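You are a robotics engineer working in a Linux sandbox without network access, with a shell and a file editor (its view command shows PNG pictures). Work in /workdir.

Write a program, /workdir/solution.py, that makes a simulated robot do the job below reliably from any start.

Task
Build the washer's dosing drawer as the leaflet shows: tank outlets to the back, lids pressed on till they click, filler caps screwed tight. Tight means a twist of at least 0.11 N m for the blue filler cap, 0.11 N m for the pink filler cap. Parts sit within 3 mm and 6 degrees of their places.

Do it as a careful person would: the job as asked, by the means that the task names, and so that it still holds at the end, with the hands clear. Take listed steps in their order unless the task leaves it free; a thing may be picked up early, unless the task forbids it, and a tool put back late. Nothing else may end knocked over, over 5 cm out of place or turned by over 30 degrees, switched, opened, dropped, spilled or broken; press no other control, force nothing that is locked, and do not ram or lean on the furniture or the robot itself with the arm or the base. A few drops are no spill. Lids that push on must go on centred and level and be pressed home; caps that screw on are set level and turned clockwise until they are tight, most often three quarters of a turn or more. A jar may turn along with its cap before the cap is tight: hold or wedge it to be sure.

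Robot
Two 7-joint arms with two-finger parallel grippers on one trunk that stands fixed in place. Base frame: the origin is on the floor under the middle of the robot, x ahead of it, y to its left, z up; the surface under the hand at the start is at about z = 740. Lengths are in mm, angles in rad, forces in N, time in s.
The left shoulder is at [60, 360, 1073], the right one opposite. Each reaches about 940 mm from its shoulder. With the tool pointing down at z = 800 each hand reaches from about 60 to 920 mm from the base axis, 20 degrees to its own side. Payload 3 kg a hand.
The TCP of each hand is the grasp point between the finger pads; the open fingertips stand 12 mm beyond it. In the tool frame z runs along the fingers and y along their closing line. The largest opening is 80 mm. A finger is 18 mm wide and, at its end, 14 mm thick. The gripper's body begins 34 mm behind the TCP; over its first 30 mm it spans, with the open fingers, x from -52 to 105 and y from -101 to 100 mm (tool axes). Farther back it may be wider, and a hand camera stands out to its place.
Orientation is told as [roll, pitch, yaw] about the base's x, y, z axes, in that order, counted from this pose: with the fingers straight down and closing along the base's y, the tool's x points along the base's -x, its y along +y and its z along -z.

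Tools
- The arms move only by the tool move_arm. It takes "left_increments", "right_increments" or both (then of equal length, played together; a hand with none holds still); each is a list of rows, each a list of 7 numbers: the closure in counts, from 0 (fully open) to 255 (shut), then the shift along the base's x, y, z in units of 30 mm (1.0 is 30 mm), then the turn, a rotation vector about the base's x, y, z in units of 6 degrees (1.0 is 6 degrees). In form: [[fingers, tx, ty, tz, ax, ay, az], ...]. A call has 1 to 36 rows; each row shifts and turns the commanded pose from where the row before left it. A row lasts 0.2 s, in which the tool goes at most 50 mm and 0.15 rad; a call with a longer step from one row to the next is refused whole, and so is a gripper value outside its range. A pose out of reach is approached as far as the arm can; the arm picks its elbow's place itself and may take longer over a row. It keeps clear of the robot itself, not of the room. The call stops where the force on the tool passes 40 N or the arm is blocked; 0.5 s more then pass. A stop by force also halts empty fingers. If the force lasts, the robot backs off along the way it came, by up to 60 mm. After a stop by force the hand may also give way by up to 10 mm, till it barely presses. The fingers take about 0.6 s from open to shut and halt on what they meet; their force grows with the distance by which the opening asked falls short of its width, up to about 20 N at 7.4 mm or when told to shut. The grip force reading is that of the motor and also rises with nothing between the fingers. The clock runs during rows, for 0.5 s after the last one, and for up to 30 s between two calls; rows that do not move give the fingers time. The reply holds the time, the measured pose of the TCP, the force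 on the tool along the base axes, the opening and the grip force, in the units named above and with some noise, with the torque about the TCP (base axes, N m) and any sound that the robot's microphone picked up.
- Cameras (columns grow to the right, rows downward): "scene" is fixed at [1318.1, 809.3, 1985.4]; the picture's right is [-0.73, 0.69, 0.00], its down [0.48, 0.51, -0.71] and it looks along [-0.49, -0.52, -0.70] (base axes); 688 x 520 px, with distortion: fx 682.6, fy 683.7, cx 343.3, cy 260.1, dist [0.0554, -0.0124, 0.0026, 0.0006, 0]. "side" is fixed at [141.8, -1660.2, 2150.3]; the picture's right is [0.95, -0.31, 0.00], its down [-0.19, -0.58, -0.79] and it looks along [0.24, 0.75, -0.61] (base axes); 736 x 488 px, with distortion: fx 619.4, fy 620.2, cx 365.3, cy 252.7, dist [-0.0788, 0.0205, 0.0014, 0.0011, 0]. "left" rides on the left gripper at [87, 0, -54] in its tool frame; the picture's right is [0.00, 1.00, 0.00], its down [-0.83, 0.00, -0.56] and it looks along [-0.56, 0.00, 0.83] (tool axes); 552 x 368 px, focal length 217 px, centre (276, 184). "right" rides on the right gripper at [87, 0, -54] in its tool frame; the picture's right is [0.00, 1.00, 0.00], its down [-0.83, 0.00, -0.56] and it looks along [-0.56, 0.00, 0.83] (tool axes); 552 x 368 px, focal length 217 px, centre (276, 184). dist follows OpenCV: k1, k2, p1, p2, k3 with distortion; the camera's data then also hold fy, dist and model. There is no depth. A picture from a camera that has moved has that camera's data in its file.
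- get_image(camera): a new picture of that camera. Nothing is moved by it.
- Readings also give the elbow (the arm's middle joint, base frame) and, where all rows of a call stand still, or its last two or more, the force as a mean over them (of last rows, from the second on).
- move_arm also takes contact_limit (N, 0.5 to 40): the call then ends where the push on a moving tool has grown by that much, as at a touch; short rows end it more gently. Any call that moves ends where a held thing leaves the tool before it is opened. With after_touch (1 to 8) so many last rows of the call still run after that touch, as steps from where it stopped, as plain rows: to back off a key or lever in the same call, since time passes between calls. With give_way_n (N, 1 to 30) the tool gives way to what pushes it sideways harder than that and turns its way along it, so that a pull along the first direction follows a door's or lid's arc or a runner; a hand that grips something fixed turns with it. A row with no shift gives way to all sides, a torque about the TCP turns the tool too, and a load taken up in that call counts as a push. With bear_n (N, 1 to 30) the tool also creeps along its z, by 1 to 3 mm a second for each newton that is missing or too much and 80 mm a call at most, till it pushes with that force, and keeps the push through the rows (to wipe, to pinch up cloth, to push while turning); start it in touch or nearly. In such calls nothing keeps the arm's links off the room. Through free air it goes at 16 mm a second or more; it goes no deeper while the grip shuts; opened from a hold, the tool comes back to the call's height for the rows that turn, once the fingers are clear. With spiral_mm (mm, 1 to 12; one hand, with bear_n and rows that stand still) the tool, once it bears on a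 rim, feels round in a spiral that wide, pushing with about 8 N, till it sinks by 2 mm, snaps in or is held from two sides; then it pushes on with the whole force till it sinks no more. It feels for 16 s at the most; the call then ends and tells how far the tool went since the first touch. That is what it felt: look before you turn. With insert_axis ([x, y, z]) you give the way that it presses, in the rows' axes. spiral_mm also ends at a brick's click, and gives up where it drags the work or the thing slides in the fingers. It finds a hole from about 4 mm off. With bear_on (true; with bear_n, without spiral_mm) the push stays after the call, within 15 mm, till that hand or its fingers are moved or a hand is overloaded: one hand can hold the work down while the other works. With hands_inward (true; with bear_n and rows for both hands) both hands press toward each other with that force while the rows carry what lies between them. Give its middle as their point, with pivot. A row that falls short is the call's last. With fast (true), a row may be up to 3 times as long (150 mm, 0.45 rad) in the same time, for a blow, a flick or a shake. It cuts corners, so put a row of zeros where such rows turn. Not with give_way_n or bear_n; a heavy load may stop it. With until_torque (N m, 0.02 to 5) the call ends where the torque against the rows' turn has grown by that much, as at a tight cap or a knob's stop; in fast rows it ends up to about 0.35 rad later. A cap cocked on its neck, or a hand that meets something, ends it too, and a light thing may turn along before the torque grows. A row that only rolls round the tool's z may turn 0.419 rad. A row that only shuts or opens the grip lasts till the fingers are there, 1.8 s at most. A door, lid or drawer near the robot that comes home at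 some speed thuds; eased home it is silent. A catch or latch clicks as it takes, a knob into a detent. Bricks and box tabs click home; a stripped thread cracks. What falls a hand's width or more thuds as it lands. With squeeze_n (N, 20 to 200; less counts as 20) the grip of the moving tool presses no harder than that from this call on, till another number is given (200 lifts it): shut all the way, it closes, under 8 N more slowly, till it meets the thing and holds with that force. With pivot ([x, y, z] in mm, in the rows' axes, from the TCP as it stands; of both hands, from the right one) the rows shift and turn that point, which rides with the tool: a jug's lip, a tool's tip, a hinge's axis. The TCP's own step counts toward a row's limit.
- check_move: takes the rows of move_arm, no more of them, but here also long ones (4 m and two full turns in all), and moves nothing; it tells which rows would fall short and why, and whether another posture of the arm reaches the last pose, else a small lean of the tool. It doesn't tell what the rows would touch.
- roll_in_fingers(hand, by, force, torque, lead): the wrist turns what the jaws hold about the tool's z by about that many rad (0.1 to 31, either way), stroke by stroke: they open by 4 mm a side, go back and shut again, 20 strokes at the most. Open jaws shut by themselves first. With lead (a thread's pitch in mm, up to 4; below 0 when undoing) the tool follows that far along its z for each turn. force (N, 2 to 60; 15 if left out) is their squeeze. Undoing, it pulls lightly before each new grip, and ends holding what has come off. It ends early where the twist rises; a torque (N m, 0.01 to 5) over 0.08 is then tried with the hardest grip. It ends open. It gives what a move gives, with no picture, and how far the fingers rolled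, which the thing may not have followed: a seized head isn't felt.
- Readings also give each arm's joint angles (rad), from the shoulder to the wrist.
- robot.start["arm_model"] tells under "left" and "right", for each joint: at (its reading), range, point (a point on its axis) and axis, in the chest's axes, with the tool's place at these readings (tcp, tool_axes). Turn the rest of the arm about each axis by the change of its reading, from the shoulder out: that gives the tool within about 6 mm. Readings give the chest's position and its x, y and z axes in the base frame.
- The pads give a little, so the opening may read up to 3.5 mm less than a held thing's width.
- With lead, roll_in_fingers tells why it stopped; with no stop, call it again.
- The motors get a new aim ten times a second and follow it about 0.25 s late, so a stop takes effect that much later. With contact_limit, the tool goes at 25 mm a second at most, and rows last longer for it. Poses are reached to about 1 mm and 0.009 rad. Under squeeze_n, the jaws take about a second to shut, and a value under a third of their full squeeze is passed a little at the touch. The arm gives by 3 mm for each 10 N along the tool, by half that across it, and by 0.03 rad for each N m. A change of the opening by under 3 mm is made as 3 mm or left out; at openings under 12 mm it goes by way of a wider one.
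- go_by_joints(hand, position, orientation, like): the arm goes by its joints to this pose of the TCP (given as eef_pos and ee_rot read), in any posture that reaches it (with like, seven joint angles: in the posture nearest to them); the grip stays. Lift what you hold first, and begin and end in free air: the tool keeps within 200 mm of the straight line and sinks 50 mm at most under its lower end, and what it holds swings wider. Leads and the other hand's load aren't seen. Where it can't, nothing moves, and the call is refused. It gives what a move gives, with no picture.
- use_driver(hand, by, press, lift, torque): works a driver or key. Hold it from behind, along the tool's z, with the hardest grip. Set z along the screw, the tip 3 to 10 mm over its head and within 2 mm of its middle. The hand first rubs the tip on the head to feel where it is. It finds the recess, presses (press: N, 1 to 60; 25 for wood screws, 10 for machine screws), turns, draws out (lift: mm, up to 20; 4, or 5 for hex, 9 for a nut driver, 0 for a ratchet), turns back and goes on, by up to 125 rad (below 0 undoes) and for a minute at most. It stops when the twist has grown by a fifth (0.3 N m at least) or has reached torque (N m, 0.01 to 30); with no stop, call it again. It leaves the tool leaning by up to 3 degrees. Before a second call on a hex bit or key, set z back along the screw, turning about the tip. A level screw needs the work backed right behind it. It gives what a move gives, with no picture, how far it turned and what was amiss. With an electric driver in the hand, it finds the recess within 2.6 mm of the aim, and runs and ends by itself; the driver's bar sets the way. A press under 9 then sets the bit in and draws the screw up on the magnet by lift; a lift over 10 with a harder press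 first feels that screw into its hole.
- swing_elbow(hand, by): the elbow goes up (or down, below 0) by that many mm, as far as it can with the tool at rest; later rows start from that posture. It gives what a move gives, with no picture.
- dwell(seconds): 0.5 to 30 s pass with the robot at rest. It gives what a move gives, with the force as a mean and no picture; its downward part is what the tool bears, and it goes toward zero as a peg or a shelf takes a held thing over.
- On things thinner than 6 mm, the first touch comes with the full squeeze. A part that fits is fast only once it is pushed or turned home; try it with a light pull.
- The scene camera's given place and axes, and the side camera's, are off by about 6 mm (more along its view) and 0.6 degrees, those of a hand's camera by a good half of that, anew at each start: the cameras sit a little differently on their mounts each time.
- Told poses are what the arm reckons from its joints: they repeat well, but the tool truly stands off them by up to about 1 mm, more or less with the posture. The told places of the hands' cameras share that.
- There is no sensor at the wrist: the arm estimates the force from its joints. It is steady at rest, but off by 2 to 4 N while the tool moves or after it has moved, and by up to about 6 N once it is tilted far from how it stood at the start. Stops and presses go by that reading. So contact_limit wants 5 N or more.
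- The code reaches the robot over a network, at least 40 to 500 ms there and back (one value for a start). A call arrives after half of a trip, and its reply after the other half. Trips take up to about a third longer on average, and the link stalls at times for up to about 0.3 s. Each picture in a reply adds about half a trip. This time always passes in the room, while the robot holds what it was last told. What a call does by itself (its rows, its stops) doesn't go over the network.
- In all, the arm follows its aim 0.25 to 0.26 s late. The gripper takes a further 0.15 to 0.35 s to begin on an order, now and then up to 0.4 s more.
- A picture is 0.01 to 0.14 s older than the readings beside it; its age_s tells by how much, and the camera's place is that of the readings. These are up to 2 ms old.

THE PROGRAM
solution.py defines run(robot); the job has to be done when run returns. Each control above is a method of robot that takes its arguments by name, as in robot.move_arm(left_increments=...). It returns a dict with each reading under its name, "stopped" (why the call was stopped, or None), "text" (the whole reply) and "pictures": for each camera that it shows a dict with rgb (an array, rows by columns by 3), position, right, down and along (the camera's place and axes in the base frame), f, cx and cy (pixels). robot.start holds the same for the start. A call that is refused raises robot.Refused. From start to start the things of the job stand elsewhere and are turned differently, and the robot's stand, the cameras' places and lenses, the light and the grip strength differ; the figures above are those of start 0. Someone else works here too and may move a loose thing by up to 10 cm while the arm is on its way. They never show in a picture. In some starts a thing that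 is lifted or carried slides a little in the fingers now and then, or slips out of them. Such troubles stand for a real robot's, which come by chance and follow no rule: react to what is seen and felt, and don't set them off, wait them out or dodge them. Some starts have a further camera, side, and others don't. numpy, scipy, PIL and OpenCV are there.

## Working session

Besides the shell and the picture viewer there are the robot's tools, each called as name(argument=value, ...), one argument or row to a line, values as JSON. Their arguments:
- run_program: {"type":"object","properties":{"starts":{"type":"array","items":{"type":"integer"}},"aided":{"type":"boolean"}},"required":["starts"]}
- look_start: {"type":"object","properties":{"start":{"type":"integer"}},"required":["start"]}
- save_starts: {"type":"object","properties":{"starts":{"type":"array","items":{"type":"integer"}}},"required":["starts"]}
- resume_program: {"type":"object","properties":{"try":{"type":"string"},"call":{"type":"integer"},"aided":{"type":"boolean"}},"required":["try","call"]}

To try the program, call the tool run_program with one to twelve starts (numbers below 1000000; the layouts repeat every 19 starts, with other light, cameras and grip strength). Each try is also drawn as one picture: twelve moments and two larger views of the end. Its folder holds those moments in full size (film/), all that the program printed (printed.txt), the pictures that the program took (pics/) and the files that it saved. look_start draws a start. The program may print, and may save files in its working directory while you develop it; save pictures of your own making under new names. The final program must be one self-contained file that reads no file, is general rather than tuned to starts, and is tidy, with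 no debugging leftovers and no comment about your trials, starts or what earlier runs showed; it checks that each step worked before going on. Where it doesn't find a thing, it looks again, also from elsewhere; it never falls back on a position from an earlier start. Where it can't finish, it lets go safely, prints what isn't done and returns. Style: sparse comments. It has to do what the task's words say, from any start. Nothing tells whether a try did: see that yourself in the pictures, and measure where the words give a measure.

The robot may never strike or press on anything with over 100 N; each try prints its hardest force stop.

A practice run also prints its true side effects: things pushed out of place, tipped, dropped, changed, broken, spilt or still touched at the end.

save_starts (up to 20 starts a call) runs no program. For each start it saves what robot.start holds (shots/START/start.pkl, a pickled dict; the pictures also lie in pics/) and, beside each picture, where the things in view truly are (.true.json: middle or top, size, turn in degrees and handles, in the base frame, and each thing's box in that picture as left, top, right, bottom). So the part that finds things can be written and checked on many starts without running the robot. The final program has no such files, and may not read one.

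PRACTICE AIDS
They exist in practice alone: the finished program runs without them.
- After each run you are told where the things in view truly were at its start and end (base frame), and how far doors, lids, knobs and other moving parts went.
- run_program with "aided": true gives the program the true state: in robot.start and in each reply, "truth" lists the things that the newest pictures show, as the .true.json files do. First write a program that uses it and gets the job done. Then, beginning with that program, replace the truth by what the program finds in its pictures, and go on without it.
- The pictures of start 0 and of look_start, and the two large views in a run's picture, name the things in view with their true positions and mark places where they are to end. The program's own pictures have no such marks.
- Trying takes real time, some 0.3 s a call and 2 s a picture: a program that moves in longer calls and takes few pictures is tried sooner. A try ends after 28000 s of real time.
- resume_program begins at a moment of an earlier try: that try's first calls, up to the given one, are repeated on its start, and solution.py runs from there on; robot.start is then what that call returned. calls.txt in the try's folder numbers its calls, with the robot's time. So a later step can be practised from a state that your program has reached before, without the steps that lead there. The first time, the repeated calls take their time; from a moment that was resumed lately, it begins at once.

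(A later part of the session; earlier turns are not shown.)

```bash
cd /workdir; cat w/src/c_hand.py w/src/d_parts.py; sed -n 276,288p w/src/e_job.py
```

```text
# ---------------------------------------------------------------- moving

CAMERA = np.array([-87.0, 0.0, 54.0])
SIGHT = np.array([0.33, 0.0, -0.944])


def backed(pose, by):
    """The hand's pose drawn back as nearly upward as its jaws allow."""
    up = np.array([0, 0, 1.0]) - pose[2, 1] * pose[:3, 1]
    return frame(*(by * up / norm(up))) @ pose


def hand_shapes(pose, opening):
    return [(finger_shape(round(opening)), pose), (PALM, pose)]


def room(pose, opening, things):
    """Least gap between a hand at this pose and the things."""
    return min([gap_between(*piece, *thing) for thing in things for piece in hand_shapes(pose, opening)] + [20])


class Hand:
    def __init__(self, robot, side):
        self.robot, self.side = robot, side
        self.sign = 1 if side == 'left' else -1
        start = robot.start
        self.shoulder = start['chest position'] + np.dot(start['arm_model'][side]['point'][0], start['chest axes'])
        self.mount, self.clarity = np.eye(4), 1.0
        self.closure = 0.0
        self.load = self.hold = self.seen_hold = self.width = None
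        self.heard = ''
        self.note(start)
        self.goal = self.pose

    def note(self, reply):
        roll, pitch, yaw = np.degrees(reply[self.side + '_ee_rot'])
        self.pose = frame(*reply[self.side + '_eef_pos'], yaw, pitch, roll)
        self.opening = reply[self.side + '_opening']
        self.stopped = reply['stopped']
        self.heard += ''.join(line for line in reply['text'].splitlines() if line.startswith('heard'))
        if self.load:
            part = self.load
            part.pose = self.pose @ inv(self.hold)
            if 'left the' in (self.stopped or '') or self.opening < 0.4 * self.width:
                self.load, self.goal = None, self.pose
                raise Trouble(f'the {part.name} slipped out of the fingers')

    def free_yaw(self, pose):
        """The yaw at which the last joint is in the middle of its range."""
        way = pose[:3, 3] - self.shoulder
        return np.degrees(np.arctan2(way[1], way[0])) - 45 * self.sign

    def yaw(self, pose):
        return wrap(heading(pose), self.free_yaw(pose))

    def stretch(self, pose):
        """Distance from shoulder to wrist; the arm is straight at 719."""
        way = carry(pose, np.array([0, 0, 207])) - self.shoulder
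        along = way @ pose[:3, 2]
        return np.hypot(along, norm(way - along * pose[:3, 2]) - 88)

    def reaches(self, pose):
        return 300 < self.stretch(pose) < 706 and abs(self.yaw(pose) - self.free_yaw(pose)) < 150

    def play(self, rows, **options):
        """Runs rows of (shift, turn); tells whether they ran to their end."""
        for first in range(0, len(rows), 36):
            batch = rows[first:first + 36]
            scaled = [[self.closure, *(row[:3] / 30), *(row[3:] / 6)] for row in batch]
            self.note(self.robot.move_arm(**{self.side + '_increments': np.array(scaled).tolist()}, **options))
            if self.stopped:
                self.goal = self.pose
                return False
            for row in batch:
                place = self.goal[:3, 3] + row[:3]
                self.goal = twist(row) @ self.goal
                self.goal[:3, 3] = place
        return True

    def move(self, *path, stride=40, **options):
        """Goes straight from pose to pose, turning the way that the wrist allows."""
        poses = [self.goal]
        for target in path:
            ends = [np.r_[p[:3, 3], untwist(frame(yaw=-self.yaw(p)) @ p)[3:], self.yaw(p)] for p in (poses[-1], target)]
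            way = ends[1] - ends[0]
            count = int(np.ceil(max(norm(way[:3]) / stride, (norm(way[3:6]) + abs(way[6])) / 8) - 0.002))
            for share in np.arange(1, count + 1) / max(count, 1):
                now = ends[0] + share * way
                poses.append(frame(*now[:3], now[6]) @ twist(np.r_[0, 0, 0, now[3:6]]))
        rows = [np.r_[b[:3, 3] - a[:3, 3], untwist(b @ inv(a))[3:]] for a, b in zip(poses, poses[1:])]
        return self.play(rows, **options)

    def go(self, *path, stride=40, within=2.5):
        """Moves through free air and makes sure of arriving."""
        for _ in range(3):
            if not self.move(*path, stride=stride):
                raise Trouble(f'the {self.side} hand was stopped: {self.stopped}')
            miss = untwist(inv(path[-1]) @ self.pose)
            if norm(miss[:3]) < within and norm(miss[3:]) < 1.2:
                self.goal = self.goal @ twist(0.7 * miss)
                return
            self.goal, path = self.pose, path[-1:]
        raise Trouble(f'the {self.side} hand does not get there')

    def feel(self, target, force=8, stride=4):
        """Moves gently till it touches; tells whether the way was free."""
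        return self.move(target, stride=stride, contact_limit=force)

    def wait(self, rows):
        self.play([np.zeros(6)] * rows)

    def jaws(self, opening):
        self.closure = float(np.clip(255 * (1 - opening / 80), 0, 255))
        self.wait(1)

    def roll(self, **options):
        reply = self.robot.roll_in_fingers(hand=self.side, **options)
        self.note(reply)
        self.goal = self.pose
        return abs(reply['fingers rolled'])

    def look(self):
        return View(self.robot.get_image(camera=self.side)['pictures'][self.side], self)

    def aimed(self, point, offset, yaw):
        """A pose that brings this offset from the TCP to the point, leaning as far as the reach asks."""
        for pitch in range(0, -45, -5):
            way = point - self.shoulder
            bearing = np.degrees(np.arctan2(way[1], way[0]))
            pose = frame(yaw=bearing, pitch=pitch) @ frame(yaw=yaw - bearing)
            pose[:3, 3] = point - carry(pose, offset)
            if self.stretch(pose) < 695:
                break
        return pose
# ---------------------------------------------------------------- the parts and where they are

WORKSPACE = (400, 1040, -640, 640)
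ANY_WAY = range(0, 360, 15)
FLAT_RESTS = [(0, 0), (90, 0), (0, 90), (-90, 0), (0, -90), (180, 0)]
Match = namedtuple('Match', 'evidence merit pose')
LEANING_RESTS = [rest for angle in (22, 45, 68, -22, -45, -68) for rest in ((angle, 0), (0, angle))]


class Part:
    """A part of the drawer.

    seat: its place on the parent; entry: how far over the seat it begins to engage; sign: the
    side whose tray holds it; grips, spare_grips: (hand pose on the part, width between the pads),
    the spare ones for a part that has fallen over; sure: the edge match that shows it seated.
    """

    def __init__(self, name, shape, grips, parent=None, seat=(0, 0, 0), entry=0.0, sign=0,
                 spare_grips=(), reversible=False, sure=0.45):
        self.name, self.shape, self.grips, self.spare_grips = name, shape.sampled(), grips, spare_grips
        self.parent, self.entry, self.sign, self.sure = parent, entry, sign, sure
        self.seat = frame(*seat)
        self.in_tub = parent.in_tub @ self.seat if parent else np.eye(4)
        self.flips = [np.eye(4)] + [frame(z=self.shape.height, roll=180)] * reversible
        self.pose = None
        self.seated = parent is None
        self.done = self.fast = self.misfit = False
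        self.turned = 0.0
        self.blocked = []

    def most_like(self, pose, other):
        """Of the poses that look the same as this one, the one that is turned most like the other."""
        pose = max((pose @ flip for flip in self.flips), key=lambda twin: twin[:3, 2] @ other[:3, 2])
        step = (0.01, 360, 180)[self.shape.turns]
        return pose @ frame(yaw=step * round(heading(inv(pose) @ other) / step))

    def low_end(self, hold):
        """The flip that names the held end of a reversible part its bottom."""
        return min(self.flips, key=lambda flip: (flip @ hold)[2, 3])

    def rests(self, angles):
        """Those of the (pitch, roll) that differ for this part, as poses on a floor at height 0."""
        poses = [frame(pitch=pitch, roll=roll) for pitch, roll in angles
                 if (self.shape.turns == 1 or min(pitch, roll) >= 0) and (self.shape.turns or not roll)
                 and (pitch < 180 or len(self.flips) == 1)]
        return [raised(pose, -self.shape.bottom(pose)) for pose in poses]


def from_above(width, places, yaws=(90, -90)):
    return [(frame(*place, yaw), width) for place in places for yaw in yaws]


def from_below(width, places, yaws=(90, -90)):
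    return [(frame(*place, yaw, 180), width) for place in places for yaw in yaws]


def from_aside(width, places, yaws, spins=(0,)):
    return [(frame(yaw=yaw) @ frame(*place, 0, -90) @ frame(yaw=spin), width)
            for place in places for yaw in yaws for spin in spins]


def around(pose, reach):
    x, y = pose[:2, 3]
    return x - reach, x + reach, y - reach, y + reach


class Bench:
    """The parts in the leaflet's order, and what is known of their places."""

    def __init__(self):
        self.tub = Part('tub', TUB, from_above(3, [(x, y, 34) for x in (-31.6, 31.6) for y in (10, 45, -48)])
                        + from_above(3, [(x, y, 34) for x in (-90.3, 90.3) for y in (0, 45, -45)])
                        + from_above(3, [(0, -67.3, 34), (0, 67.3, 36)], (0, 180)))
        self.flap = Part('gel flap', FLAP, from_above(59, [(0, 0, 47)])
                         + from_above(6, [(x, 0, 41) for x in (0, -18, 18)], (0, 180)), self.tub, (0, -19, 4), 31, -1,
                         from_aside(59, [(-10.5, 0, 13)], (90, -90)) + from_aside(48, [(-10.5, 0, 24)], (90, -90), (90, -90)), True)
        self.tanks, self.floats, self.tubes, self.lids, self.caps = [], [], [], [], []
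        for name, colour, sign in (('blue', BLUE, 1), ('pink', PINK, -1)):
            tank = Part(f'{name} tank', tank_shape(colour), from_above(54, [(0, y, 51) for y in (3, 15, -10, 30, -25)]),
                        self.tub, (-61 * sign, 0, 4), 33, sign,
                        from_aside(60, [(-20, y, 30) for y in (-30, 30)], (0, 180), (90, -90))
                        + from_below(54, [(0, y, 7) for y in (-30, 30)]))
            lid = Part(f'{name} lid', lid_shape(colour), from_above(54, [(0, y, 17.5) for y in (0, 12, -12, 26, -26)])
                       + from_above(23.6, [(0, 0, 27)], ANY_WAY), tank, (0, 0, 56.4), 4, sign, from_below(54, [(0, y, 1) for y in (-28, 28)]), sure=0.55)
            self.tanks.append(tank)
            self.lids.append(lid)
            self.floats.append(Part(f'float of the {name} tank', FLOAT, from_above(26, [(0, 0, 14.5), (0, 0, 21)], ANY_WAY),
                                    tank, (0, -32, 4), 48, sign, from_aside(26, [(-6, 0, -2)], ANY_WAY), True))
            self.tubes.append(Part(f'filter tube of the {name} tank', TUBE, from_above(16, [(0, 0, 42), (0, 0, 50)], ANY_WAY),
                                   tank, (0, 36, 4), 20, sign, from_aside(16, [(-5.5, 0, 12), (-9, 0, 12)], ANY_WAY)
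                                   + from_aside(48, [(-6, 0, 24)], ANY_WAY, (90, -90)), True, 0.34))
            self.caps.append(Part(f'{name} filler cap', cap_shape(colour), from_above(32, [(0, 0, 14.5), (0, 0, 21)], ANY_WAY),
                                  lid, (0, 0, 13.6), 10, sign,
                                  from_aside(32, [(-6, 0, -3)], ANY_WAY) + from_below(32, [(0, 0, -2)], ANY_WAY)))
        self.front = Part('drawer front', FRONT, from_above(14, [(0, 0, 64)], (0, 180)), self.tub, (0, -88.2, 0), 24, 1,
                          from_aside(68, [(-8, 0, 34)], (90, -90), (90, -90))
                          + from_aside(68, [(-85, 0, 34)], (0, 180), (90, -90)), sure=0.55)
        self.order = [self.flap, *self.tanks, self.floats[0], self.tubes[0], self.floats[1], self.tubes[1],
                      *self.lids, *self.caps, self.front]
        self.parts = [self.tub] + self.order
        self.trays, self.fixtures, self.wholes = {}, {}, {}

    def things(self, *but):
        """Shapes and poses of all things whose place is known."""
        for part in self.order:
            if part.seated:
                part.pose = self.tub.pose @ part.in_tub
        return ([(part.shape, part.pose) for part in self.parts if part.pose is not None and part not in but]
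                + [(RIM, tray) for tray in self.trays.values()] + list(self.fixtures.items()))

    def members(self, part):
        return [p for p in self.parts if p.seated] if part is self.tub else [part]

    def whole(self, part):
        """The part's shape; for the tub, with all that has been put into it."""
        members = tuple(self.members(part))
        if len(members) == 1:
            return part.shape
        if members not in self.wholes:
            self.wholes[members] = joined([(p.shape, p.in_tub[:3, 3]) for p in members]).sampled()
        return self.wholes[members]

    def floor(self, pose):
        on_tray = any((np.abs((inv(tray) @ pose)[:2, 3]) < 130).all() for tray in self.trays.values())
        return TRAY if on_tray else TABLE

    def seat(self, part):
        return self.tub.pose @ part.in_tub

    def least_merit(self, part):
        return 0.33 if len(self.members(part)) > 1 else 0.42

    def find(self, part, views, area, slack=2.5):
        """Looks for the part, resting as it did before, and notes its pose; tells whether it shows."""
        shape, others = self.whole(part), self.things(*self.members(part))
        before = frame(z=TABLE if part is self.tub else TRAY) if part.pose is None else part.pose
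        guesses = [pose for _, pose in scan(shape, frame(*-before[:2, 3]) @ before, views, area, 6 if shape.radius < 40 else 3)]
        if shape.turns == 1 and tilt(before) < 10:
            guesses += [guess @ frame(yaw=180) for guess in guesses]
        best, score = None, self.least_merit(part)
        for guess in guesses + [before] * (part.pose is not None):
            if guess is not before and any(gap_between(shape, guess, *other) < -3 for other in others if other[0] is not RIM):
                continue
            pose = fit(shape, lengthwise(shape, guess, views, others), views, slack_along(before, slack * ON_TABLE), others)
            merit = likeness(shape, pose, views, others) + 0.06 * (guess is before)
            if merit > score:
                best, score = pose, merit
        if best is not None:
            part.pose = part.most_like(best, before)
        return best is not None

    def find_tray(self, tank, views):
        others = self.things()
        guesses = [pose @ frame(yaw=yaw) for _, pose in scan(RIM, frame(z=TABLE), views, around(tank.pose, 110), 3)
                   for yaw in (0, 90)]
        poses = [fit(RIM, guess, views, 2.5 * ON_TABLE, others) for guess in guesses]
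        self.trays[tank.sign] = max(poses, key=lambda pose: edge_match(RIM, pose, views, others))

    def footing(self, shape, pose, others):
        """Gap between the shape and the nearest thing that could bear it; below zero if sunk into one."""
        bottom = shape.bottom(pose)
        return min([bottom - np.clip(bottom, TABLE, self.floor(pose))] + [gap_between(shape, pose, *other) for other in others])

    def settle(self, part, guess, views):
        """The match of the part near the guess, free to lie in any way."""
        shape, others = self.whole(part), self.things(*self.members(part))
        pose = lengthwise(shape, fit(shape, guess, views, (3, 3, 3, 6, 6, 4), others), views, others)
        pose = part.most_like(fit(shape, pose, views, (2, 2, 2, 3, 3, 2), others), np.eye(4))
        if not shape.turns:
            pose = pose @ frame(yaw=np.degrees(np.arctan2(pose[2, 1], pose[2, 0])))
        merit = likeness(shape, pose, views, others)
        if tilt(pose) < 6 and abs(pose[2, 3] - self.floor(pose)) < 3:
            flat = fit(shape, frame(*pose[:2, 3], self.floor(pose), heading(pose)), views, ON_TABLE, others)
            merit, pose = max((merit, pose), (likeness(shape, flat, views, others) + 0.04, flat), key=lambda m: m[0])
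        shown, unhidden = (sum(len(view.edges(shape, pose, things)[0]) for view in views) for things in (others, []))
        merit = merit * ramp(shown / (unhidden + 1), 0, 0.5) - 0.05 * max(0, abs(self.footing(shape, pose, others)) - 2.5)
        return Match(max(0, merit - 0.2) * shown ** 0.6, merit, pose)

    def trace(self, part, views, area, hints):
        """The likeliest way in which the part may have come to lie in the area."""
        shape, others = self.whole(part), self.things(*self.members(part))
        levels = {TABLE + 2} | {8 * round(other.top(pose) / 8) for other, pose in others}
        rests = part.rests(FLAT_RESTS + LEANING_RESTS)
        if part is self.tub:
            levels, rests = [TABLE], rests[:1]
        best = Match(0, 0, None)

        def better(guess):
            return max(best, self.settle(part, guess, views), key=lambda match: match.evidence)

        for hint in hints:
            best = better(hint)
        for rest in rests:
            if best.merit > 0.55:
                break
            top = stencil(shape, rest)[:, 2].max()
            guesses = [guess for level in levels
                       for guess in scan(shape, raised(rest, 4 * round((level + top) / 4) - top), views, area, 5)]
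            poses = (pose for _, pose in sorted(guesses, key=lambda guess: -guess[0]))
            for pose in itertools.islice((pose for pose in poses if abs(self.footing(shape, pose, others)) < 6.5), 4):
                best = better(pose)
        middle = shape.middle(np.eye(4))
        nudges = [twist(step) for step in np.random.default_rng(0).normal(0, (4, 4, 4, 8, 8, 8), (16, 6))]
        for turn in (frame(pitch=90), frame(yaw=180), frame(pitch=180), frame(roll=180)):
            if best.evidence:
                best = better(best.pose @ about(middle, turn))
        for nudge in nudges:
            if best.evidence and best.merit < 0.55:
                best = better(best.pose @ about(middle, nudge))
        return best

    def sits(self, part, views):
        """Whether the pictures show the part in its place; a lid that has not clicked has to be exact."""
        distance, angle = (1.4, 1.2) if part.misfit else (2.5, 4)
        seat, others = self.seat(part), self.things(part)
        pose = fit(part.shape, lengthwise(part.shape, seat, views, others), views, (1.5, 1.5, 2, 1, 1, 1), others)
        step = untwist(inv(seat) @ pose) * (1, 1, 0.7, 1, 1, 1)
        return (norm(step[:3]) < distance and norm(step[3:]) < angle and likeness(part.shape, pose, views, others) > 0.18
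                and (part.fast or edge_match(part.shape, pose, views, others) > part.sure))
    def handovers(self, part, giver, hold, giver_width, grips):
        """Yields (cost, the other hand's grip, the part's pose as they meet); the long front stays upright."""
        taker, pieces = self.other(giver), hand_shapes(hold, giver_width)
        for cost, grip, width in sorted(self.leaned(grips, (0, -15, 15, -30, 30, -45, 45)), key=lambda option: option[0]):
            half = np.degrees(np.arccos(np.clip(hold[:3, 2] @ grip[:3, 2], -1, 1))) / 2
            giving, taking = (frame(yaw=-90 * hand.sign, pitch=-half)[:3] for hand in (giver, taker))
            meeting = frame(*MEETING)
            meeting[:3, :3] = Rotation.align_vectors(
                [giving[:, 2], taking[:, 2], giving[:, 0], (0, 0, 1)], [hold[:3, 2], grip[:3, 2], hold[:3, 0], (0, 0, 1)],
                [1, 1, 0.01, 100 * (part is self.front)])[0].as_matrix()
            opening = min(80, width + 14)
            if (half > 25 and giver.reaches(meeting @ hold) and taker.reaches(meeting @ grip)
                    and room(grip, opening, pieces) > 4 and gap_between(PALM, grip, part.shape, np.eye(4)) > 3):
```

```bash
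cd /workdir; cat w/src/a_model.py
```

```text
"""Builds the washer's dosing drawer with two arms, guided by the hand cameras.

Lengths are in mm and angles in degrees. A pose is a 4 x 4 matrix. A part's frame has its origin
in the middle of its underside, x across and y to the back. A hand's frame has its origin at the
TCP, y along the closing line and z up the fingers.
"""
import contextlib
import functools
import itertools
from collections import Counter, namedtuple

import cv2
import numpy as np
from numpy.linalg import inv, norm
from scipy.spatial.transform import Rotation

TABLE = 740.0
TRAY = TABLE + 4


class Trouble(Exception):
    """A step went wrong and may be tried again."""


def frame(x=0.0, y=0.0, z=0.0, yaw=0.0, pitch=0.0, roll=0.0):
    pose = np.eye(4)
    pose[:3, :3] = Rotation.from_euler('xyz', [roll, pitch, yaw], degrees=True).as_matrix()
    pose[:3, 3] = x, y, z
    return pose


def twist(step):
    pose = frame(*step[:3])
    pose[:3, :3] = Rotation.from_rotvec(step[3:], degrees=True).as_matrix()
    return pose


def untwist(pose):
    return np.r_[pose[:3, 3], Rotation.from_matrix(pose[:3, :3]).as_rotvec(degrees=True)]


def carry(pose, points):
    return points @ pose[:3, :3].T + pose[:3, 3]


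def heading(pose):
    return np.degrees(np.arctan2(pose[1, 0] - pose[0, 1], pose[0, 0] + pose[1, 1]))


def tilt(pose):
    return np.degrees(np.arccos(np.clip(pose[2, 2], -1, 1)))


def raised(pose, by):
    return frame(z=by) @ pose


def at_height(pose, z):
    return raised(pose, z - pose[2, 3])


def about(point, motion):
    return frame(*point) @ motion @ frame(*-point)


def close(pose, other, distance, angle):
    step = untwist(inv(pose) @ other)
    return norm(step[:3]) < distance and norm(step[3:]) < angle


def wrap(angle, middle=0.0):
    return (angle - middle + 180) % 360 - 180 + middle


def ramp(value, low, high):
    return np.clip((value - low) / (high - low), 0, 1)


def spread(low, high, gap):
    count = max(1, round((high - low) / gap))
    return low + (high - low) * (np.arange(count) + 0.5) / count


# ---------------------------------------------------------------- shapes

PALE, DARK, BLUE, PINK, YELLOW, TEAL, ANY = range(7)


class Shape:
    """Boxes (x0, x1, y0, y1, z0, z1, colour) and upright drums (x, y, r, bore, z0, z1, colour).

    turns: how often it looks the same in a turn, 0 if round; ribs: heights of rings on the first drum;
    slender: its edges along x would drown out the few that tell where it is along x.
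    """

    def __init__(self, boxes=(), drums=(), turns=1, ribs=(), slender=False):
        self.boxes = np.array(boxes, float).reshape(-1, 7)
        self.drums = np.array(drums, float).reshape(-1, 7)
        self.spans = np.sort(self.boxes[:, :6].reshape(-1, 3, 2))
        self.turns, self.ribs, self.slender = turns, ribs, slender
        self.points = self.skin = None

    def sampled(self):
        if self.points is None:
            self.points, self.tangents = self._edges()
            self.skin, self.normals, self.colours = self._skin()
            self.radius = norm(self.skin[:, :2], axis=1).max()
            self.height = self.points[:, 2].max()
        return self

    def _edges(self):
        points, tangents = [np.zeros((0, 3))], [np.zeros((0, 3))]
        for span, a in itertools.product(self.spans, range(3)):
            along, u, v = np.roll(np.eye(3), -a, axis=0)
            for i, j in itertools.product(span[(a + 1) % 3], span[(a + 2) % 3]):
                line = np.outer(spread(*span[a], 8 if self.slender and not a else 2.5), along) + i * u + j * v
                filled = sum(self.distance(line + 0.1 * (p * u + q * v)) <= 0
                             for p in (-1, 1) for q in (-1, 1))
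                points.append(line[filled % 2 == 1])
                tangents.append(np.tile(along, (len(points[-1]), 1)))
        for x, y, r, bore, z0, z1, _ in self.drums:
            for size, z in itertools.product({r, bore} - {0}, (z0, z1)):
                a = spread(0, 2 * np.pi, 1.7 / size)
                points.append(np.c_[x + size * np.cos(a), y + size * np.sin(a), z + 0 * a])
                tangents.append(np.c_[-np.sin(a), np.cos(a), 0 * a])
        return np.vstack(points), np.vstack(tangents)

    def _skin(self):
        patches = []
        for span, colour in zip(self.spans, self.boxes[:, 6]):
            for a, side in itertools.product(range(3), (0, 1)):
                axes = [[span[b, side]] if b == a else spread(*span[b], 6) for b in range(3)]
                grid = np.array(list(itertools.product(*axes)))
                patches.append((grid, np.eye(3)[a] * (2 * side - 1), colour))
        for x, y, r, bore, z0, z1, colour in self.drums:
            a = spread(0, 2 * np.pi, min(0.5, 4 / r))
            out = np.c_[np.cos(a), np.sin(a), 0 * a]
            patches += [((x, y, z) + r * out, out, colour) for z in spread(z0, z1, 5)]
            for size in spread(bore, r, 4):
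                patches += [((x, y, z0) + size * out, (0, 0, -1), colour),
                            ((x, y, z1) + size * out, (0, 0, 1), colour)]
        rows = np.vstack([np.c_[p, np.broadcast_to(n, p.shape), np.full(len(p), c)] for p, n, c in patches])
        rows = rows[self.distance(rows[:, :3] + 0.1 * rows[:, 3:6]) > 0]
        return rows[:, :3], rows[:, 3:6], rows[:, 6].astype(int)

    def distance(self, points):
        """How far each point lies outside the shape; below zero inside."""
        gaps = [np.full(len(points), np.inf)]
        outs = [np.maximum(span[:, 0] - points, points - span[:, 1]) for span in self.spans]
        for x, y, r, bore, z0, z1, _ in self.drums:
            out = norm(points[:, :2] - (x, y), axis=1)
            outs.append(np.c_[np.maximum(out - r, bore - out if bore else -r),
                              np.maximum(z0 - points[:, 2], points[:, 2] - z1)])
        gaps += [norm(out.clip(0), axis=1) + out.max(1).clip(None, 0) for out in outs]
        return np.min(gaps, axis=0)

    def middle(self, pose):
        return carry(pose, np.array([0, 0, self.sampled().height / 2]))

    def bottom(self, pose):
        return carry(pose, self.sampled().points)[:, 2].min()

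    def top(self, pose):
        return carry(pose, self.sampled().points)[:, 2].max()

    def outline(self, eye):
        """Edge points and their tangents, with the flanks and ribs of the drums as seen from the eye."""
        points, tangents = [self.sampled().points], [self.tangents]
        for x, y, r, _, z0, z1, _ in self.drums:
            way = eye[:2] - (x, y)
            half = np.arccos(r / max(r, norm(way)))
            z = spread(z0, z1, 2)
            for a in np.arctan2(way[1], way[0]) + np.array([-half, half]):
                points.append(np.c_[x + r * np.cos(a) + 0 * z, y + r * np.sin(a) + 0 * z, z])
                tangents.append(np.tile([0, 0, 1.0], (len(z), 1)))
        for z in self.ribs:
            if abs(eye[2] - z) < 0.6 * norm(eye[:2]):
                r, a = self.drums[0, 2], np.arctan2(eye[1], eye[0]) + spread(-0.4, 0.4, 0.115)
                points.append(np.c_[r * np.cos(a), r * np.sin(a), z + 0 * a])
                tangents.append(np.c_[-np.sin(a), np.cos(a), 0 * a])
        return np.vstack(points), np.vstack(tangents)

    def hides(self, points, eye, grow=-0.15):
        ray = eye - points
        ray[np.abs(ray) < 1e-9] = 1e-9
        hit = np.zeros(len(points), bool)
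        for span in self.spans:
            a, b = (span[:, 0] - grow - points) / ray, (span[:, 1] + grow - points) / ray
            hit |= np.minimum(a, b).max(1).clip(0) < np.maximum(a, b).min(1).clip(None, 1)
        for x, y, r, bore, z0, z1, _ in self.drums:
            a, b = (z0 - grow - points[:, 2]) / ray[:, 2], (z1 + grow - points[:, 2]) / ray[:, 2]
            first, last = np.minimum(a, b).clip(0), np.maximum(a, b).clip(None, 1)
            start, way = points[:, :2] - (x, y), ray[:, :2]
            nearest = np.clip(-(start * way).sum(1) / (way * way).sum(1), first, last)
            out = [norm(start + way * t[:, None], axis=1) for t in (nearest, first, last)]
            hit |= (first < last) & (out[0] < r + grow) & (np.maximum(out[1], out[2]) > bore - grow - (bore == 0))
        return hit


def pair(*boxes):
    return [b for box in boxes for b in (box, (-box[0], -box[1], *box[2:]))]


def joined(members):
    boxes = [b + np.r_[np.repeat(at, 2), 0] for shape, at in members for b in shape.boxes]
    drums = [d + (at[0], at[1], 0, 0, at[2], at[2], 0) for shape, at in members for d in shape.drums]
    return Shape(boxes, drums)


def gap_between(shape, pose, other, other_pose):
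    reach = [np.hypot(s.sampled().radius, s.height) for s in (shape, other)]
    if norm(pose[:3, 3] - other_pose[:3, 3]) > sum(reach) + 20:
        return 20.0
    there = inv(other_pose) @ pose
    return min(other.distance(carry(there, shape.points)).min(), shape.distance(carry(inv(there), other.points)).min())


def tank_shape(colour):
    return Shape([(-27, 27, -65, 65, 0, 4, colour), (-24.4, 24.4, -65, -62.4, 4, 60, colour),
                  (-24.4, 24.4, 62.4, 65, 4, 60, colour), *pair((24.4, 27, -65, 65, 4, 60, colour)),
                  (-5.5, 5.5, 65, 80, 6, 16, ANY)],
                 [(0, -32, 3, 0, 4, 50.8, ANY), (0, 36, 12, 8.4, 4, 22.8, ANY)])


def lid_shape(colour):
    return Shape([(-27, 27, -65, 65, 3.6, 13.6, colour), (-24, 24, 51, 62, 0, 3.6, ANY), (-24, 24, -62, -51, 0, 3.6, ANY)],
                 [(0, 0, 11.8, 9, 13.6, 22.4, ANY), (0, 0, 9, 0, 3.5, 5, ANY)], turns=2)


def cap_shape(colour):
    return Shape(drums=[(0, 0, 16, 12.4, 0, 12.6, colour), (0, 0, 14.8, 0, 10, 13.8, colour)], turns=0)


@functools.lru_cache(64)
def finger_shape(opening):
    y = opening / 2
    return Shape([(-x, x, s * y, s * (y + thick), z0, z1, ANY) for s in (-1, 1)
                  for x, thick, z0, z1 in ((9, 14, -12, 6), (10, 19, 6, 14), (11, 26, 14, 34))])


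TUB = Shape([(-92, 92, -69, 69, 0, 5, PALE), (-88.6, 88.6, -69, -65.6, 5, 36, PALE),
             (-53, 53, 65.6, 69, 5, 36, PALE),
             *pair((88.6, 92, -69, 69, 5, 36, PALE), (30, 33.2, -65.6, 65.6, 5, 36, PALE),
                   (69, 88.6, 65.6, 69, 5, 36, PALE), (24, 30, -26.4, -22.5, 5, 34, PALE),
                   (24, 30, -15.5, -11.5, 5, 34, PALE), (45, 48.4, -77, -69, 0, 34, PALE),
                   (63.4, 67, -77, -69, 0, 34, PALE), (45, 67, -80.6, -77, 0, 34, PALE)),
             (-83, -38.7, -57.7, 57.7, 5, 5.4, BLUE), (38.7, 83, -57.7, 57.7, 5, 5.4, PINK)],
            [(0, 42, 8, 4, 5, 21, PALE)])
FLAP = Shape([(-29.5, 29.5, -3, 3, 0, 48, TEAL)], turns=2)
FLOAT = Shape(drums=[(0, 0, 13, 3.7, 1.6, 14.3, YELLOW), (0, 0, 11.4, 5.4, 0, 15.9, YELLOW)], turns=0)
TUBE = Shape(drums=[(0, 0, 8, 0, 1.6, 46.4, DARK), (0, 0, 6.4, 0, 0, 48, DARK)], turns=0, ribs=range(6, 43, 3))
FRONT = Shape([(-97.7, 97.7, -7, 7, 0, 68, PALE), (-45, 45, -17.7, -7, 0, 12.6, PALE),
               *pair((49.2, 63.2, 7, 18.2, 35, 40, PALE), (49.2, 63.2, 12, 18.2, 11, 35, PALE))], slender=True)
RIM = Shape([*pair((124.5, 129.5, -134.5, 134.5, 0, 11.5, ANY)), (-124.5, 124.5, 129.5, 134.5, 0, 11.5, ANY),
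             (-124.5, 124.5, -134.5, -129.5, 0, 11.5, ANY)], turns=2)
HOLDER = Shape(pair((13, 23, 3.5, 8, 0, 12, ANY), (13, 23, -8, -3.5, 0, 12, ANY)))
PALM = Shape([(-105, 52, -101, 101, 34, 110, ANY)])
```

```bash
cd /workdir; cat w/src/b_vision.py; cat w/hooks.py; cat w/sm.sh w/dl.sh
```

```text
# ---------------------------------------------------------------- seeing

ON_TABLE = np.array([1, 1, 0.02, 0.02, 0.02, 1])
HUES = {BLUE: (148, 0.10, 0.22), PINK: (32, 0.02, 0.10), YELLOW: (-54, 0.15, 0.35), TEAL: (177, 0.12, 0.3)}


def sample(picture, pixels, how=cv2.INTER_LINEAR):
    return cv2.remap(picture, pixels.astype(np.float32), None, how)


class View:
    """A hand camera's picture, with the place it was taken from."""

    def __init__(self, picture, hand):
        axes = np.column_stack([picture['right'], picture['down'], picture['along']])
        self.told = frame(*picture['position'])
        self.told[:3, :3] = Rotation.from_matrix(axes).as_matrix()
        self.hand, self.tool = hand, hand.pose
        self.fingers = finger_shape(round(hand.opening, 1))
        self.focus, self.centre = picture['f'], np.array([picture['cx'], picture['cy']]) - 0.5
        self.rgb = np.asarray(picture['rgb'])
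        self.limit = np.array([self.rgb.shape[1] - 4, self.rgb.shape[0] * 0.92])
        levels = self.rgb.astype(np.float32)
        self.slopes = [cv2.Sobel(levels, -1, 1, 0) / 8, cv2.Sobel(levels, -1, 0, 1) / 8]
        self.faint = 1.2 + 0.02 * cv2.blur(levels.mean(2), (7, 7)) + 1.5 * np.median(norm(self.slopes[0], axis=2))
        self.colours = self._colours(levels)
        self.free = np.ones(self.rgb.shape[:2], np.float32)
        for span in self.fingers.spans:
            corners = np.array(list(itertools.product(*(span + (-1.5, 1.5)))))
            hull = cv2.convexHull(self.pixels(carry(inv(self.pose) @ self.tool, corners)).astype(np.int32))
            cv2.fillConvexPoly(self.free, hull, 0)
        self.free[int(self.limit[1]):] = 0
        self.layers = {}

    @property
    def pose(self):
        return self.told @ self.hand.mount

    @staticmethod
    def _colours(sharp):
        """How well each pixel goes with each colour, once the colour cast is taken out."""
        levels = cv2.GaussianBlur(sharp, (0, 0), 0.8)
        red, green, blue = np.log(levels + 12).transpose(2, 0, 1)
        chroma = (red - (green + blue) / 2) + 0.866j * (blue - green)
        plain = chroma[(levels.min(2) > 70) & (levels.min(2) < 235) & (np.abs(chroma) < 0.22)]
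        cast = np.median(plain.real) + 1j * np.median(plain.imag)
        for reach in (0.1, 0.06, 0.04):
            cast = np.append(plain[np.abs(plain - cast) < reach], cast).mean()
        chroma = chroma - cast
        burnt = ramp(levels.max(2), 243, 252) * ramp(levels.min(2), 185, 215)
        strength, bright = np.abs(chroma), levels.mean(2)
        maps = {PALE: ramp(strength, 0.16, 0.08), ANY: np.ones_like(bright)}
        around = cv2.medianBlur(bright.astype(np.uint8), 71) + 8.0
        ripple = cv2.morphologyEx(cv2.blur(np.abs(sharp.mean(2) - bright), (3, 3)), cv2.MORPH_OPEN, np.ones((6, 6)))
        ribbed = ramp(ripple / (bright + 40), 0.02, 0.05)
        maps[DARK] = np.maximum(ramp(bright / around, 0.95, 0.65), ribbed) * ramp(strength, 0.25, 0.15)
        for colour, (hue, low, high) in HUES.items():
            off = np.abs(wrap(np.angle(chroma, deg=True) - hue))
            match = ramp(strength, low, high) * (ramp(off, 60, 30) if colour == PINK else ramp(off, 26, 13))
            maps[colour] = np.maximum(match, burnt * (0.55 if colour == PINK else 0.3))
        return [maps[colour].astype(np.float32) for colour in range(ANY + 1)]

    def pixels(self, points):
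        return points[..., :2] / points[..., 2:].clip(1) * self.focus + self.centre

    def visible(self, points, shape, pose, others):
        """Indices of those points of the shape that show in the picture."""
        uv = self.pixels(carry(inv(self.pose) @ pose, points))
        shown = np.flatnonzero(((uv > 3) & (uv < self.limit)).all(1))
        blocks = [(shape, pose, -0.15), (self.fingers, self.tool, 1.2)] + [(*other, 0.8) for other in others]
        for block, at, grow in blocks:
            eye = (inv(at) @ self.pose)[:3, 3]
            shown = shown[~block.hides(carry(inv(at) @ pose, points[shown]), eye, grow)]
        return shown

    def edges(self, shape, pose, others=()):
        """The edge points that show, their pixels and the edges' normals in the picture."""
        seen = inv(self.pose) @ pose
        points, tangents = shape.outline(inv(seen)[:3, 3])
        shown = self.visible(points, shape, pose, others)
        points, tangents = points[shown], tangents[shown]
        uv = self.pixels(carry(seen, points))
        way = self.pixels(carry(seen, points + 0.1 * tangents)) - uv
        length = norm(way, axis=1)
        keep = length * carry(seen, points)[:, 2] > 0.03 * self.focus
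        return points[keep], uv[keep], way[keep, ::-1] * (-1, 1) / length[keep, None]

    def profiles(self, uv, normals, offsets):
        """Steepness of the picture across each edge point, at the given offsets in pixels."""
        at = uv[:, None] + offsets[:, None] * normals[:, None]
        across, down = (sample(slope, at, cv2.INTER_CUBIC) for slope in self.slopes)
        nx, ny = normals.T[:, :, None, None]
        return (norm(across * nx + down * ny, axis=2) - 0.6 * norm(down * nx - across * ny, axis=2)).clip(0)

    def colour_match(self, shape, pose, others):
        """For each colour of the shape, how well its visible skin goes with it."""
        seen = inv(self.pose) @ pose
        facing = ((inv(seen)[:3, 3] - shape.sampled().skin) * shape.normals).sum(1) > 25
        shown = np.flatnonzero(facing & (shape.colours != ANY))
        shown = shown[self.visible(shape.skin[shown], shape, pose, others)]
        u, v = self.pixels(carry(seen, shape.skin[shown])).round().astype(int).T
        colours = shape.colours[shown]
        return {c: self.colours[c][v, u][colours == c] for c in set(colours)}

    def discount(self, things):
        """Makes the edges that these things account for count less."""
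        known = np.zeros_like(self.faint)
        for thing in things:
            for u, v in self.edges(*thing, [other for other in things if other is not thing])[1].round():
                cv2.circle(known, (int(u), int(v)), 2, 1, -1)
        steepness = cv2.dilate(np.hypot(*(norm(slope, axis=2) for slope in self.slopes)), np.ones((3, 3)))
        self.faint = np.maximum(self.faint, 1.3 * known * steepness)

    def plan(self, xs, ys, z):
        """Pixels of a level grid at height z."""
        grid = np.dstack([*np.meshgrid(xs, ys), np.full((len(ys), len(xs)), z)])
        return self.pixels(carry(inv(self.pose), grid))

    def layer(self, xs, ys, z, kind):
        """A colour's map, or below zero that of the edges, on a level grid; and where it is valid."""
        key = (xs[0], ys[0], len(xs), len(ys), round(z, 1), kind)
        if key not in self.layers:
            uv = self.plan(xs, ys, z)
            free = sample(self.free, uv)
            self.layers[key] = free * (sample(self.colours[kind], uv) if kind >= 0 else self.grain(xs, ys, z)), free
        return self.layers[key]

    def grain(self, xs, ys, z):
        """Edges on a level grid as complex numbers, whose angle is twice that of the edge's normal."""
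        cell = round(xs[1] - xs[0])
        uv = self.plan(*(np.arange(len(a) * cell) + a[0] - (cell - 1) / 2 for a in (xs, ys)), z)
        plan = sample(self.rgb, uv).astype(np.float32)
        across, along = cv2.Sobel(plan, -1, 1, 0) / 8, cv2.Sobel(plan, -1, 0, 1) / 8
        xx, yy, xy = ((a * b) @ np.ones(3, np.float32) for a, b in ((across, across), (along, along), (across, along)))
        field = np.dstack([xx - yy, 2 * xy]) / (xx + yy + 2 * sample(self.faint, uv) ** 2 + 1)[..., None]
        field = cv2.resize(cv2.blur(field, (2 * cell - 3, 2 * cell - 3)), None, fx=1 / cell, fy=1 / cell,
                           interpolation=cv2.INTER_AREA)
        return field[..., 0] + 1j * field[..., 1]


class Edges:
    """A shape's edges in one view, with what the picture shows across each of them."""

    def __init__(self, view, shape, pose, others, reach):
        self.view = view
        points, uv, normals = view.edges(shape, pose, others)
        self.count = len(points)
        if not self.count:
            return
        seen = inv(view.pose) @ pose
        at = carry(seen, points)
        pull = view.focus / at[:, 2:] * np.c_[normals, -(normals * at[:, :2]).sum(1) / at[:, 2]]
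        own = pull @ seen[:3, :3]
        self.by_part = np.c_[own, np.radians(np.cross(points, own))]
        self.by_camera = -np.c_[pull, np.radians(np.cross(at, pull))]
        offsets = np.arange(-reach - 0.5, reach + 0.6, 0.5)
        steep = view.profiles(uv, normals, offsets)
        before, here, after = steep[:, :-2], steep[:, 1:-1], steep[:, 2:]
        self.reach = reach
        self.offsets = offsets[1:-1] + 0.25 * (after - before) / np.maximum(2 * here - before - after, 1e-6)
        faint = sample(view.faint, uv[:, None])
        self.peaks = np.where((here >= before) & (here > after), here ** 2 / (here ** 2 + faint ** 2), 0)

    def support(self, steps, blur):
        """For each step of the part, how much of its edges would lie on edges of the picture."""
        spread_out = self.peaks.copy()
        for shift in range(1, int(4 * blur) + 1):
            faded = self.peaks * np.exp(-0.125 * (shift / blur) ** 2)
            spread_out[:, shift:] = np.maximum(spread_out[:, shift:], faded[:, :-shift])
            spread_out[:, :-shift] = np.maximum(spread_out[:, :-shift], faded[:, shift:])
        columns = (2 * (steps @ self.by_part.T + self.reach)).round().astype(int)
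        return spread_out[np.arange(self.count), columns.clip(0, spread_out.shape[1] - 1)].sum(1)

    def matches(self, expected, blur):
        """The offset of the nearest picture edge for each point, and how far to trust it."""
        trust = self.peaks / (1 + ((self.offsets - expected[:, None]) / blur) ** 2) ** 2
        best = np.arange(self.count), trust.argmax(1)
        return self.offsets[best], trust[best]


def edges_in(views, shape, pose, others, reach):
    found = [Edges(view, shape, pose, others, reach) for view in views]
    return [edges for edges in found if edges.count >= 8]


def slack_along(axes, slack):
    """Shifts and turns along the axes of a frame, restated for a part with these axes in it."""
    return np.sqrt(np.reshape(slack, (2, 3)) ** 2 @ axes[:3, :3] ** 2).ravel()


def fit(shape, guess, views, slack, others=()):
    """The pose near the guess at which the shape's edges meet those of the pictures.

    slack holds the likely error of the guess along and about the shape's own axes.
    """
    pose, slack = guess, np.array(slack, float)
    if not shape.turns:
        slack[5] = 0.01
    dice = np.random.default_rng(0)
    sets = edges_in(views, shape, pose, others, 16)
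    if not sets:
        return guess
    total = sum(edges.count for edges in sets)
    best = np.zeros((1, 6))
    for width, blur in ((1.0, 1.5), (0.35, 1.0), (0.12, 0.7)):
        steps = np.vstack([best, best[dice.integers(len(best), size=1200)]
                           + width * slack * dice.standard_normal((1200, 6))])
        score = sum(edges.support(steps, blur) for edges in sets) / total
        best = steps[np.argsort(0.002 * ((steps / slack) ** 2).sum(1) - score)[:12]]
    pose = pose @ twist(best[0])
    for blur in (1.5, 0.9):
        sets, step = edges_in(views, shape, pose, others, 4), np.zeros(6)
        for _ in range(5):
            weight = np.diag(2 / slack ** 2)
            pull = -weight @ untwist(inv(guess) @ pose)
            for edges in sets:
                offsets, trust = edges.matches(edges.by_part @ step, blur)
                weight = weight + edges.by_part.T * trust @ edges.by_part
                pull = pull + edges.by_part.T @ (trust * offsets)
            step = np.linalg.solve(weight, pull)
        pose = pose @ twist(step)
    return pose


def edge_match(shape, pose, views, others):
    """The share of the shape's edges that the pictures show, allowing for a blurred camera."""
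    sets = edges_in(views, shape, pose, others, 3)
    total = sum(edges.count for edges in sets)
    if total < 0.1 * len(shape.sampled().points) + 10:
        return 0.0
    return sum(edges.support(np.zeros((1, 6)), 0.6)[0] / edges.view.hand.clarity for edges in sets) / total


def lengthwise(shape, guess, views, others):
    """The guess for a slender shape, shifted along it to where the cross edges match too."""
    if not shape.slender:
        return guess
    shifted = [guess @ frame(x) for x in sorted(np.arange(-24, 25, 1.5), key=abs)]
    return max(shifted, key=lambda pose: edge_match(shape, pose, views, others))


def likeness(shape, pose, views, others):
    """From 0 to 1, how well the pictures bear out the shape at this pose."""
    lines = edge_match(shape, pose, views, others)
    shown = [view.colour_match(shape, pose, others) for view in views]
    hues = [np.concatenate([s[c] for s in shown if c in s]) for c in set().union(*shown)]
    if sum(map(len, hues)) < 6:
        return 0.0
    return lines * np.average([ramp(hue.mean(), -0.2, 0.7) for hue in hues], weights=[len(hue) ** 0.5 for hue in hues])


def stencil(shape, rest):
    """What shows of a resting shape from above: rows of x, y, height, map, weight and edge angle."""
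    eye = carry(inv(rest), np.array([[0, 0, 1e5]]))[0]
    points, tangents = shape.outline(eye)
    tangents = tangents @ rest[:3, :3].T
    keep = np.abs(tangents[:, 2]) < 0.3
    for aside in ((-1, -1, 0), (1, 1, 0), (1, -1, 0), (-1, 1, 0)):
        keep &= ~shape.hides(points, eye + 2e4 * np.array(aside) @ rest[:3, :3], -0.4)
    lines = carry(rest, points[keep])
    rows = [np.c_[lines, np.full((len(lines), 2), (-1, 1 / len(lines))),
                  np.arctan2(tangents[keep, 1], tangents[keep, 0])]]
    keep = (shape.normals @ rest[2, :3] > 0.6) & (shape.colours != ANY) & ~shape.hides(shape.skin, eye)
    colours = set(shape.colours[keep])
    for colour in colours:
        patch = carry(rest, shape.skin[keep & (shape.colours == colour)])
        rows.append(np.c_[patch, np.full((len(patch), 3), (colour, 0.4 / len(patch) / len(colours), 0))])
    for i, block in enumerate(rows):
        rows[i] = block[np.random.default_rng(0).permutation(len(block))[:40 if i else 130]]
        rows[i][:, 4] *= len(block) / len(rows[i])
    rows = np.vstack(rows)
    rows[:, 2] = 4 * np.round((rows[:, 2] - rows[:, 2].max()) / 4) + rows[:, 2].max()
    return rows


def scan(shape, rest, views, area, count=4):
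    """Likely (score, pose) of a shape that rests like this somewhere in the area (x0, x1, y0, y1)."""
    rows = stencil(shape.sampled(), rest)
    size = norm(rows[:, :2], axis=1).max()
    cell = 2 if size < 50 else 3
    rim = int(np.hypot(shape.radius, shape.height) / cell) + 2
    xs, ys = (np.arange(low - rim * cell, high + rim * cell, cell) for low, high in (area[:2], area[2:]))
    maps = {}
    for z, kind in {(z, int(kind)) for z, kind in rows[:, 2:4]}:
        total, cover = (sum(layers) for layers in zip(*(view.layer(xs, ys, z, kind) for view in views)))
        maps[z, kind] = total / np.maximum(cover, min(len(views), 1.6))
    high, wide = len(ys) - 2 * rim, len(xs) - 2 * rim
    best, yaws = np.full((high, wide), -1, np.float32), np.zeros((high, wide))
    turns = shape.turns if abs(rest[2, 2]) > 0.999 else 1
    for yaw in np.arange(0, 360 / turns, min(8, 90 * cell / size)) if turns else [0]:
        score = np.zeros((high, wide), np.float32)
        cells = (rows[:, :2] @ frame(yaw=yaw)[:2, :2].T / cell).round().astype(int) + rim
        for (i, j), (_, _, z, kind, weight, angle) in zip(cells, rows):
            layer = maps[z, kind][j:j + high, i:i + wide]
            if kind < 0:
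                layer = (layer * np.complex64(-np.exp(-2j * (angle + np.radians(yaw))))).real
            score += np.float32(weight) * layer
        yaws[score > best] = yaw
        best = np.maximum(best, score)
    poses = []
    for _ in range(count):
        j, i = np.unravel_index(best.argmax(), best.shape)
        poses.append((best[j, i], frame(xs[i + rim], ys[j + rim], 0, yaws[j, i]) @ rest))
        cv2.circle(best, (int(i), int(j)), 6, -1, -1)
    return poses


def calibrate(hand, views, shape, pose, slack):
    """Finds how the camera really sits on the hand, from a thing seen from several sides."""
    loose = [slack, slack, slack, 0.1 * slack, 0.1 * slack, 0.4 * slack]
    weight = np.diag([0.05] * 3 + [5] * 3 + [0.01, 0.01, 2500, 25, 25, 0.01])
    pull = -weight[:, :6] @ untwist(hand.mount)
    for view in views:
        seen = fit(shape, pose, [view], loose)
        if likeness(shape, seen, [view], []) < 0.45:
            continue
        edges = Edges(view, shape, seen, [], 3)
        offsets, trust = edges.matches(np.zeros(edges.count), 0.9)
        rows = np.c_[edges.by_camera, edges.by_part]
        weight += rows.T * trust @ rows
        pull += rows.T @ (trust * (offsets - edges.by_part @ untwist(inv(seen) @ pose)))
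    steps = np.linalg.solve(weight, pull)
    hand.mount = hand.mount @ twist(steps[:6])
    for view in views:
        view.layers.clear()
    return pose @ twist(steps[6:])


# ======== development hooks ========
import pickle as _pk, time as _tm, traceback as _tb
np.set_printoptions(suppress=True,precision=1,linewidth=200)
_LOG=open('log.txt','w'); _N={'pic':0,'call':0,'t':0}
def _log(*a): print('%4d'%_N['call'],*a,file=_LOG,flush=True)
def _P(T):
    if T is None: return 'None'
    r=untwist(frame(yaw=-heading(T))@T)[3:5]
    return '(%.1f %.1f %.1f y%.1f'%(*T[:3,3],heading(T))+(' t%.1f,%.1f)'%tuple(r) if norm(r)>.25 else ')')
def _wrap(cls,name,after):
    f=getattr(cls,name)
    def g(*a,**k):
        try: r=f(*a,**k)
        except Exception as e:
            if not getattr(e,'_seen',0): _log('!!',name,type(e).__name__,e); e._seen=1
            raise
        after(r,*a,**k); return r
    setattr(cls,name,g)
class _Spy:
    def __init__(s,r): s._r=r
    def __getattr__(s,n):
        f=getattr(s._r,n)
        if not callable(f) or n=='Refused': return f
        def g(*a,**k):
            r=f(*a,**k); _N['call']+=1; _N['t']=r.get('t',_N['t']); _N['last']=r
            if n=='get_image': _N['pic']+=1
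            for l in r['text'].splitlines():
                if l.startswith('heard'): _log('   ',l)
            if r.get('stopped') and 'changed by' not in r['stopped'] and 'torque asked' not in r['stopped']: _log('   STOPPED',r['stopped'][:110])
            return r
        return g
def _look(v,h):
    v.n=_N['pic']; J=_N.get('job')
    _pk.dump(dict(pic=_N['last']['pictures'][h.side],truth=_N['last'].get('truth'),side=h.side,pose=h.pose,opening=h.opening,mount=h.mount,clarity=h.clarity,load=h.load and h.load.name,hold=h.hold,seen=h.seen_hold,
       trays=J.trays,holder=J.fixtures.get(HOLDER),parts={p.name:(p.pose,p.seated) for p in J.parts}),open('v%03d.pkl'%v.n,'wb'))
    _log('   pic',v.n,h.side[0],_P(h.pose))
_wrap(Hand,'look',_look)
def _play(r,h,rows,**k):
    e=(h.pose-h.goal)[:3,3]; F=np.array(_N['last'][h.side+'_contact_force'])
    if k or not r or norm(e)>2.5: _log('   play',h.side[0],len(rows),list(k.values()) or '',_P(h.pose),*(('e',e) if r else ('STOP',)),*(('F',F) if norm(F)>4.5 else ()))
_wrap(Hand,'play',_play)
_wrap(Hand,'go',lambda *a,**k:0)
_wrap(Hand,'jaws',lambda r,h,o:o==0 and _log('   shut',h.opening,_P(h.pose)))
_wrap(Hand,'roll',lambda r,h,**k:_log('   roll',r,_P(h.pose),h.stopped))
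_lk=likeness; _LK=[]
def likeness(*a,**k):
    r=_lk(*a,**k); _LK.append((r,a[1])); return r
_f0=Bench.find
def _f1(J,part,views,*a,**k):
    _LK.clear(); b=part.pose; r=_f0(J,part,views,*a,**k)
    s=sorted(_LK,key=lambda x:-x[0]); _LK.clear()
    far=[m for m,T in s if part.pose is not None and not close(part.most_like(T,part.pose),part.pose,3,20)]
    _log('  find',part.name,bool(r),_P(part.pose),'%.2f/%.2f'%(s[0][0] if s else 0,far[0] if far else 0),[v.n for v in views])
    if r and b is not None and norm((b-part.pose)[:2,3])>9: _log('  MOVED',part.name,(part.pose-b)[:3,3])
    return r
Bench.find=_f1
_tr=Bench.trace
def _t1(J,part,views,*a):
    t=_tm.process_time(); r=_tr(J,part,views,*a); _N['merit']=r[1]; _log('  trace',part.name,'%.2f'%r[1],_P(r[2]),[v.n for v in views],'%.0fs'%(_tm.process_time()-t)); return r
Bench.trace=_t1
_wrap(Job,'search',lambda r,J,p:_log(' FOUND',p.name,_P(p.pose),'%.2f'%_N.pop('merit',9)))
_wrap(Bench,'find_tray',lambda r,J,t,v:_log('  tray',_P(J.trays[t.sign])))
_cal=calibrate
def calibrate(h,*a):
    r=_cal(h,*a); _log('  cal',h.side,np.round(untwist(h.mount),2).tolist()); return r
_wrap(Job,'sight',lambda r,J,h,p:_log('  sight',p.name,'seat',_P(r)))
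_fs=Job.follow_slide
def _f2(J,h,v):
    b=h.hold; _fs(J,h,v)
    if h.hold is not b: _log('   SLIDE',h.load.name,_P(inv(b)),'->',_P(inv(h.hold)))
Job.follow_slide=_f2
_wrap(Bench,'sits',lambda r,J,p,v:_log('  sits',p.name,bool(r),*((untwist(inv(J.seat(p))@_LK[-1][1]),'%.2f'%_LK[-1][0]) if _LK else ())))
_wrap(Job,'choose_grip',lambda r,J,p,*a:_log('  grip',p.name,*((r.hand.side[0],_P(p.pose@r.at),'hold',_P(r.hold),'%.0f'%r.opening) if r else ('None',))))
for _n in ('mount','set_tub','pick','place','take_up_fallen','put_down','screw','check','drag','survey','grasp','find_tub'):
    _wrap(Job,_n,(lambda n:lambda r,J,*a,**k:n not in ('check','grasp','find_tub') and _log('' if n=='mount' else ' ',n,'ok',[x.name for x in a if isinstance(x,Part)],'t=%d'%_N['t']))(_n))
_init=Job.__init__
def _i(J,r): _N['job']=J; _init(J,r)
Job.__init__=_i
_run=run
def run(robot):
    t0=_tm.process_time()
    try: _run(_Spy(robot))
    except Exception: _log('CRASH',' '.join(l.strip().split(', ',1)[-1] for l in _tb.format_exc().splitlines() if l.startswith('  File') and not l.endswith(' g'))[-200:],_tb.format_exc().splitlines()[-1]); print(_tb.format_exc().splitlines()[-1])
    print('t',_N['t'],'calls',_N['call'],'pics',_N['pic'],'cpu',round(_tm.process_time()-t0))
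#!/bin/bash
for d in /workdir/runs/$(printf %03d $1)_*; do echo "== $(basename $d)"; grep -h "!!\|SLIDE\|MOVED\|False\|STOPPED\|CRASH\|FOUND\|thud\|crack" $d/log.txt | cut -c1-${2:-130} | head -${3:-12}; done
#!/bin/bash
# drop log: RUN START
awk '/DROP/{f=1} f&&/DROP|FOUND|!!| grip |take_up|put_down|drag|SLIDE|MOVED|thud|STOPPED|CRASH|sits.*False/{print} /mount ok/{f=0} !f&&/!!|MOVED|SLIDE|CRASH/{print; if(/!!/)f=1}' /workdir/runs/$(printf %03d $1)_start$2/log.txt | sed 's/filter tube of the/tube/; s/float of the/float/; s/filler //; s/ Trouble//; s/  */ /g' | grep -v "slipped out" | cut -c1-${3:-120}
```

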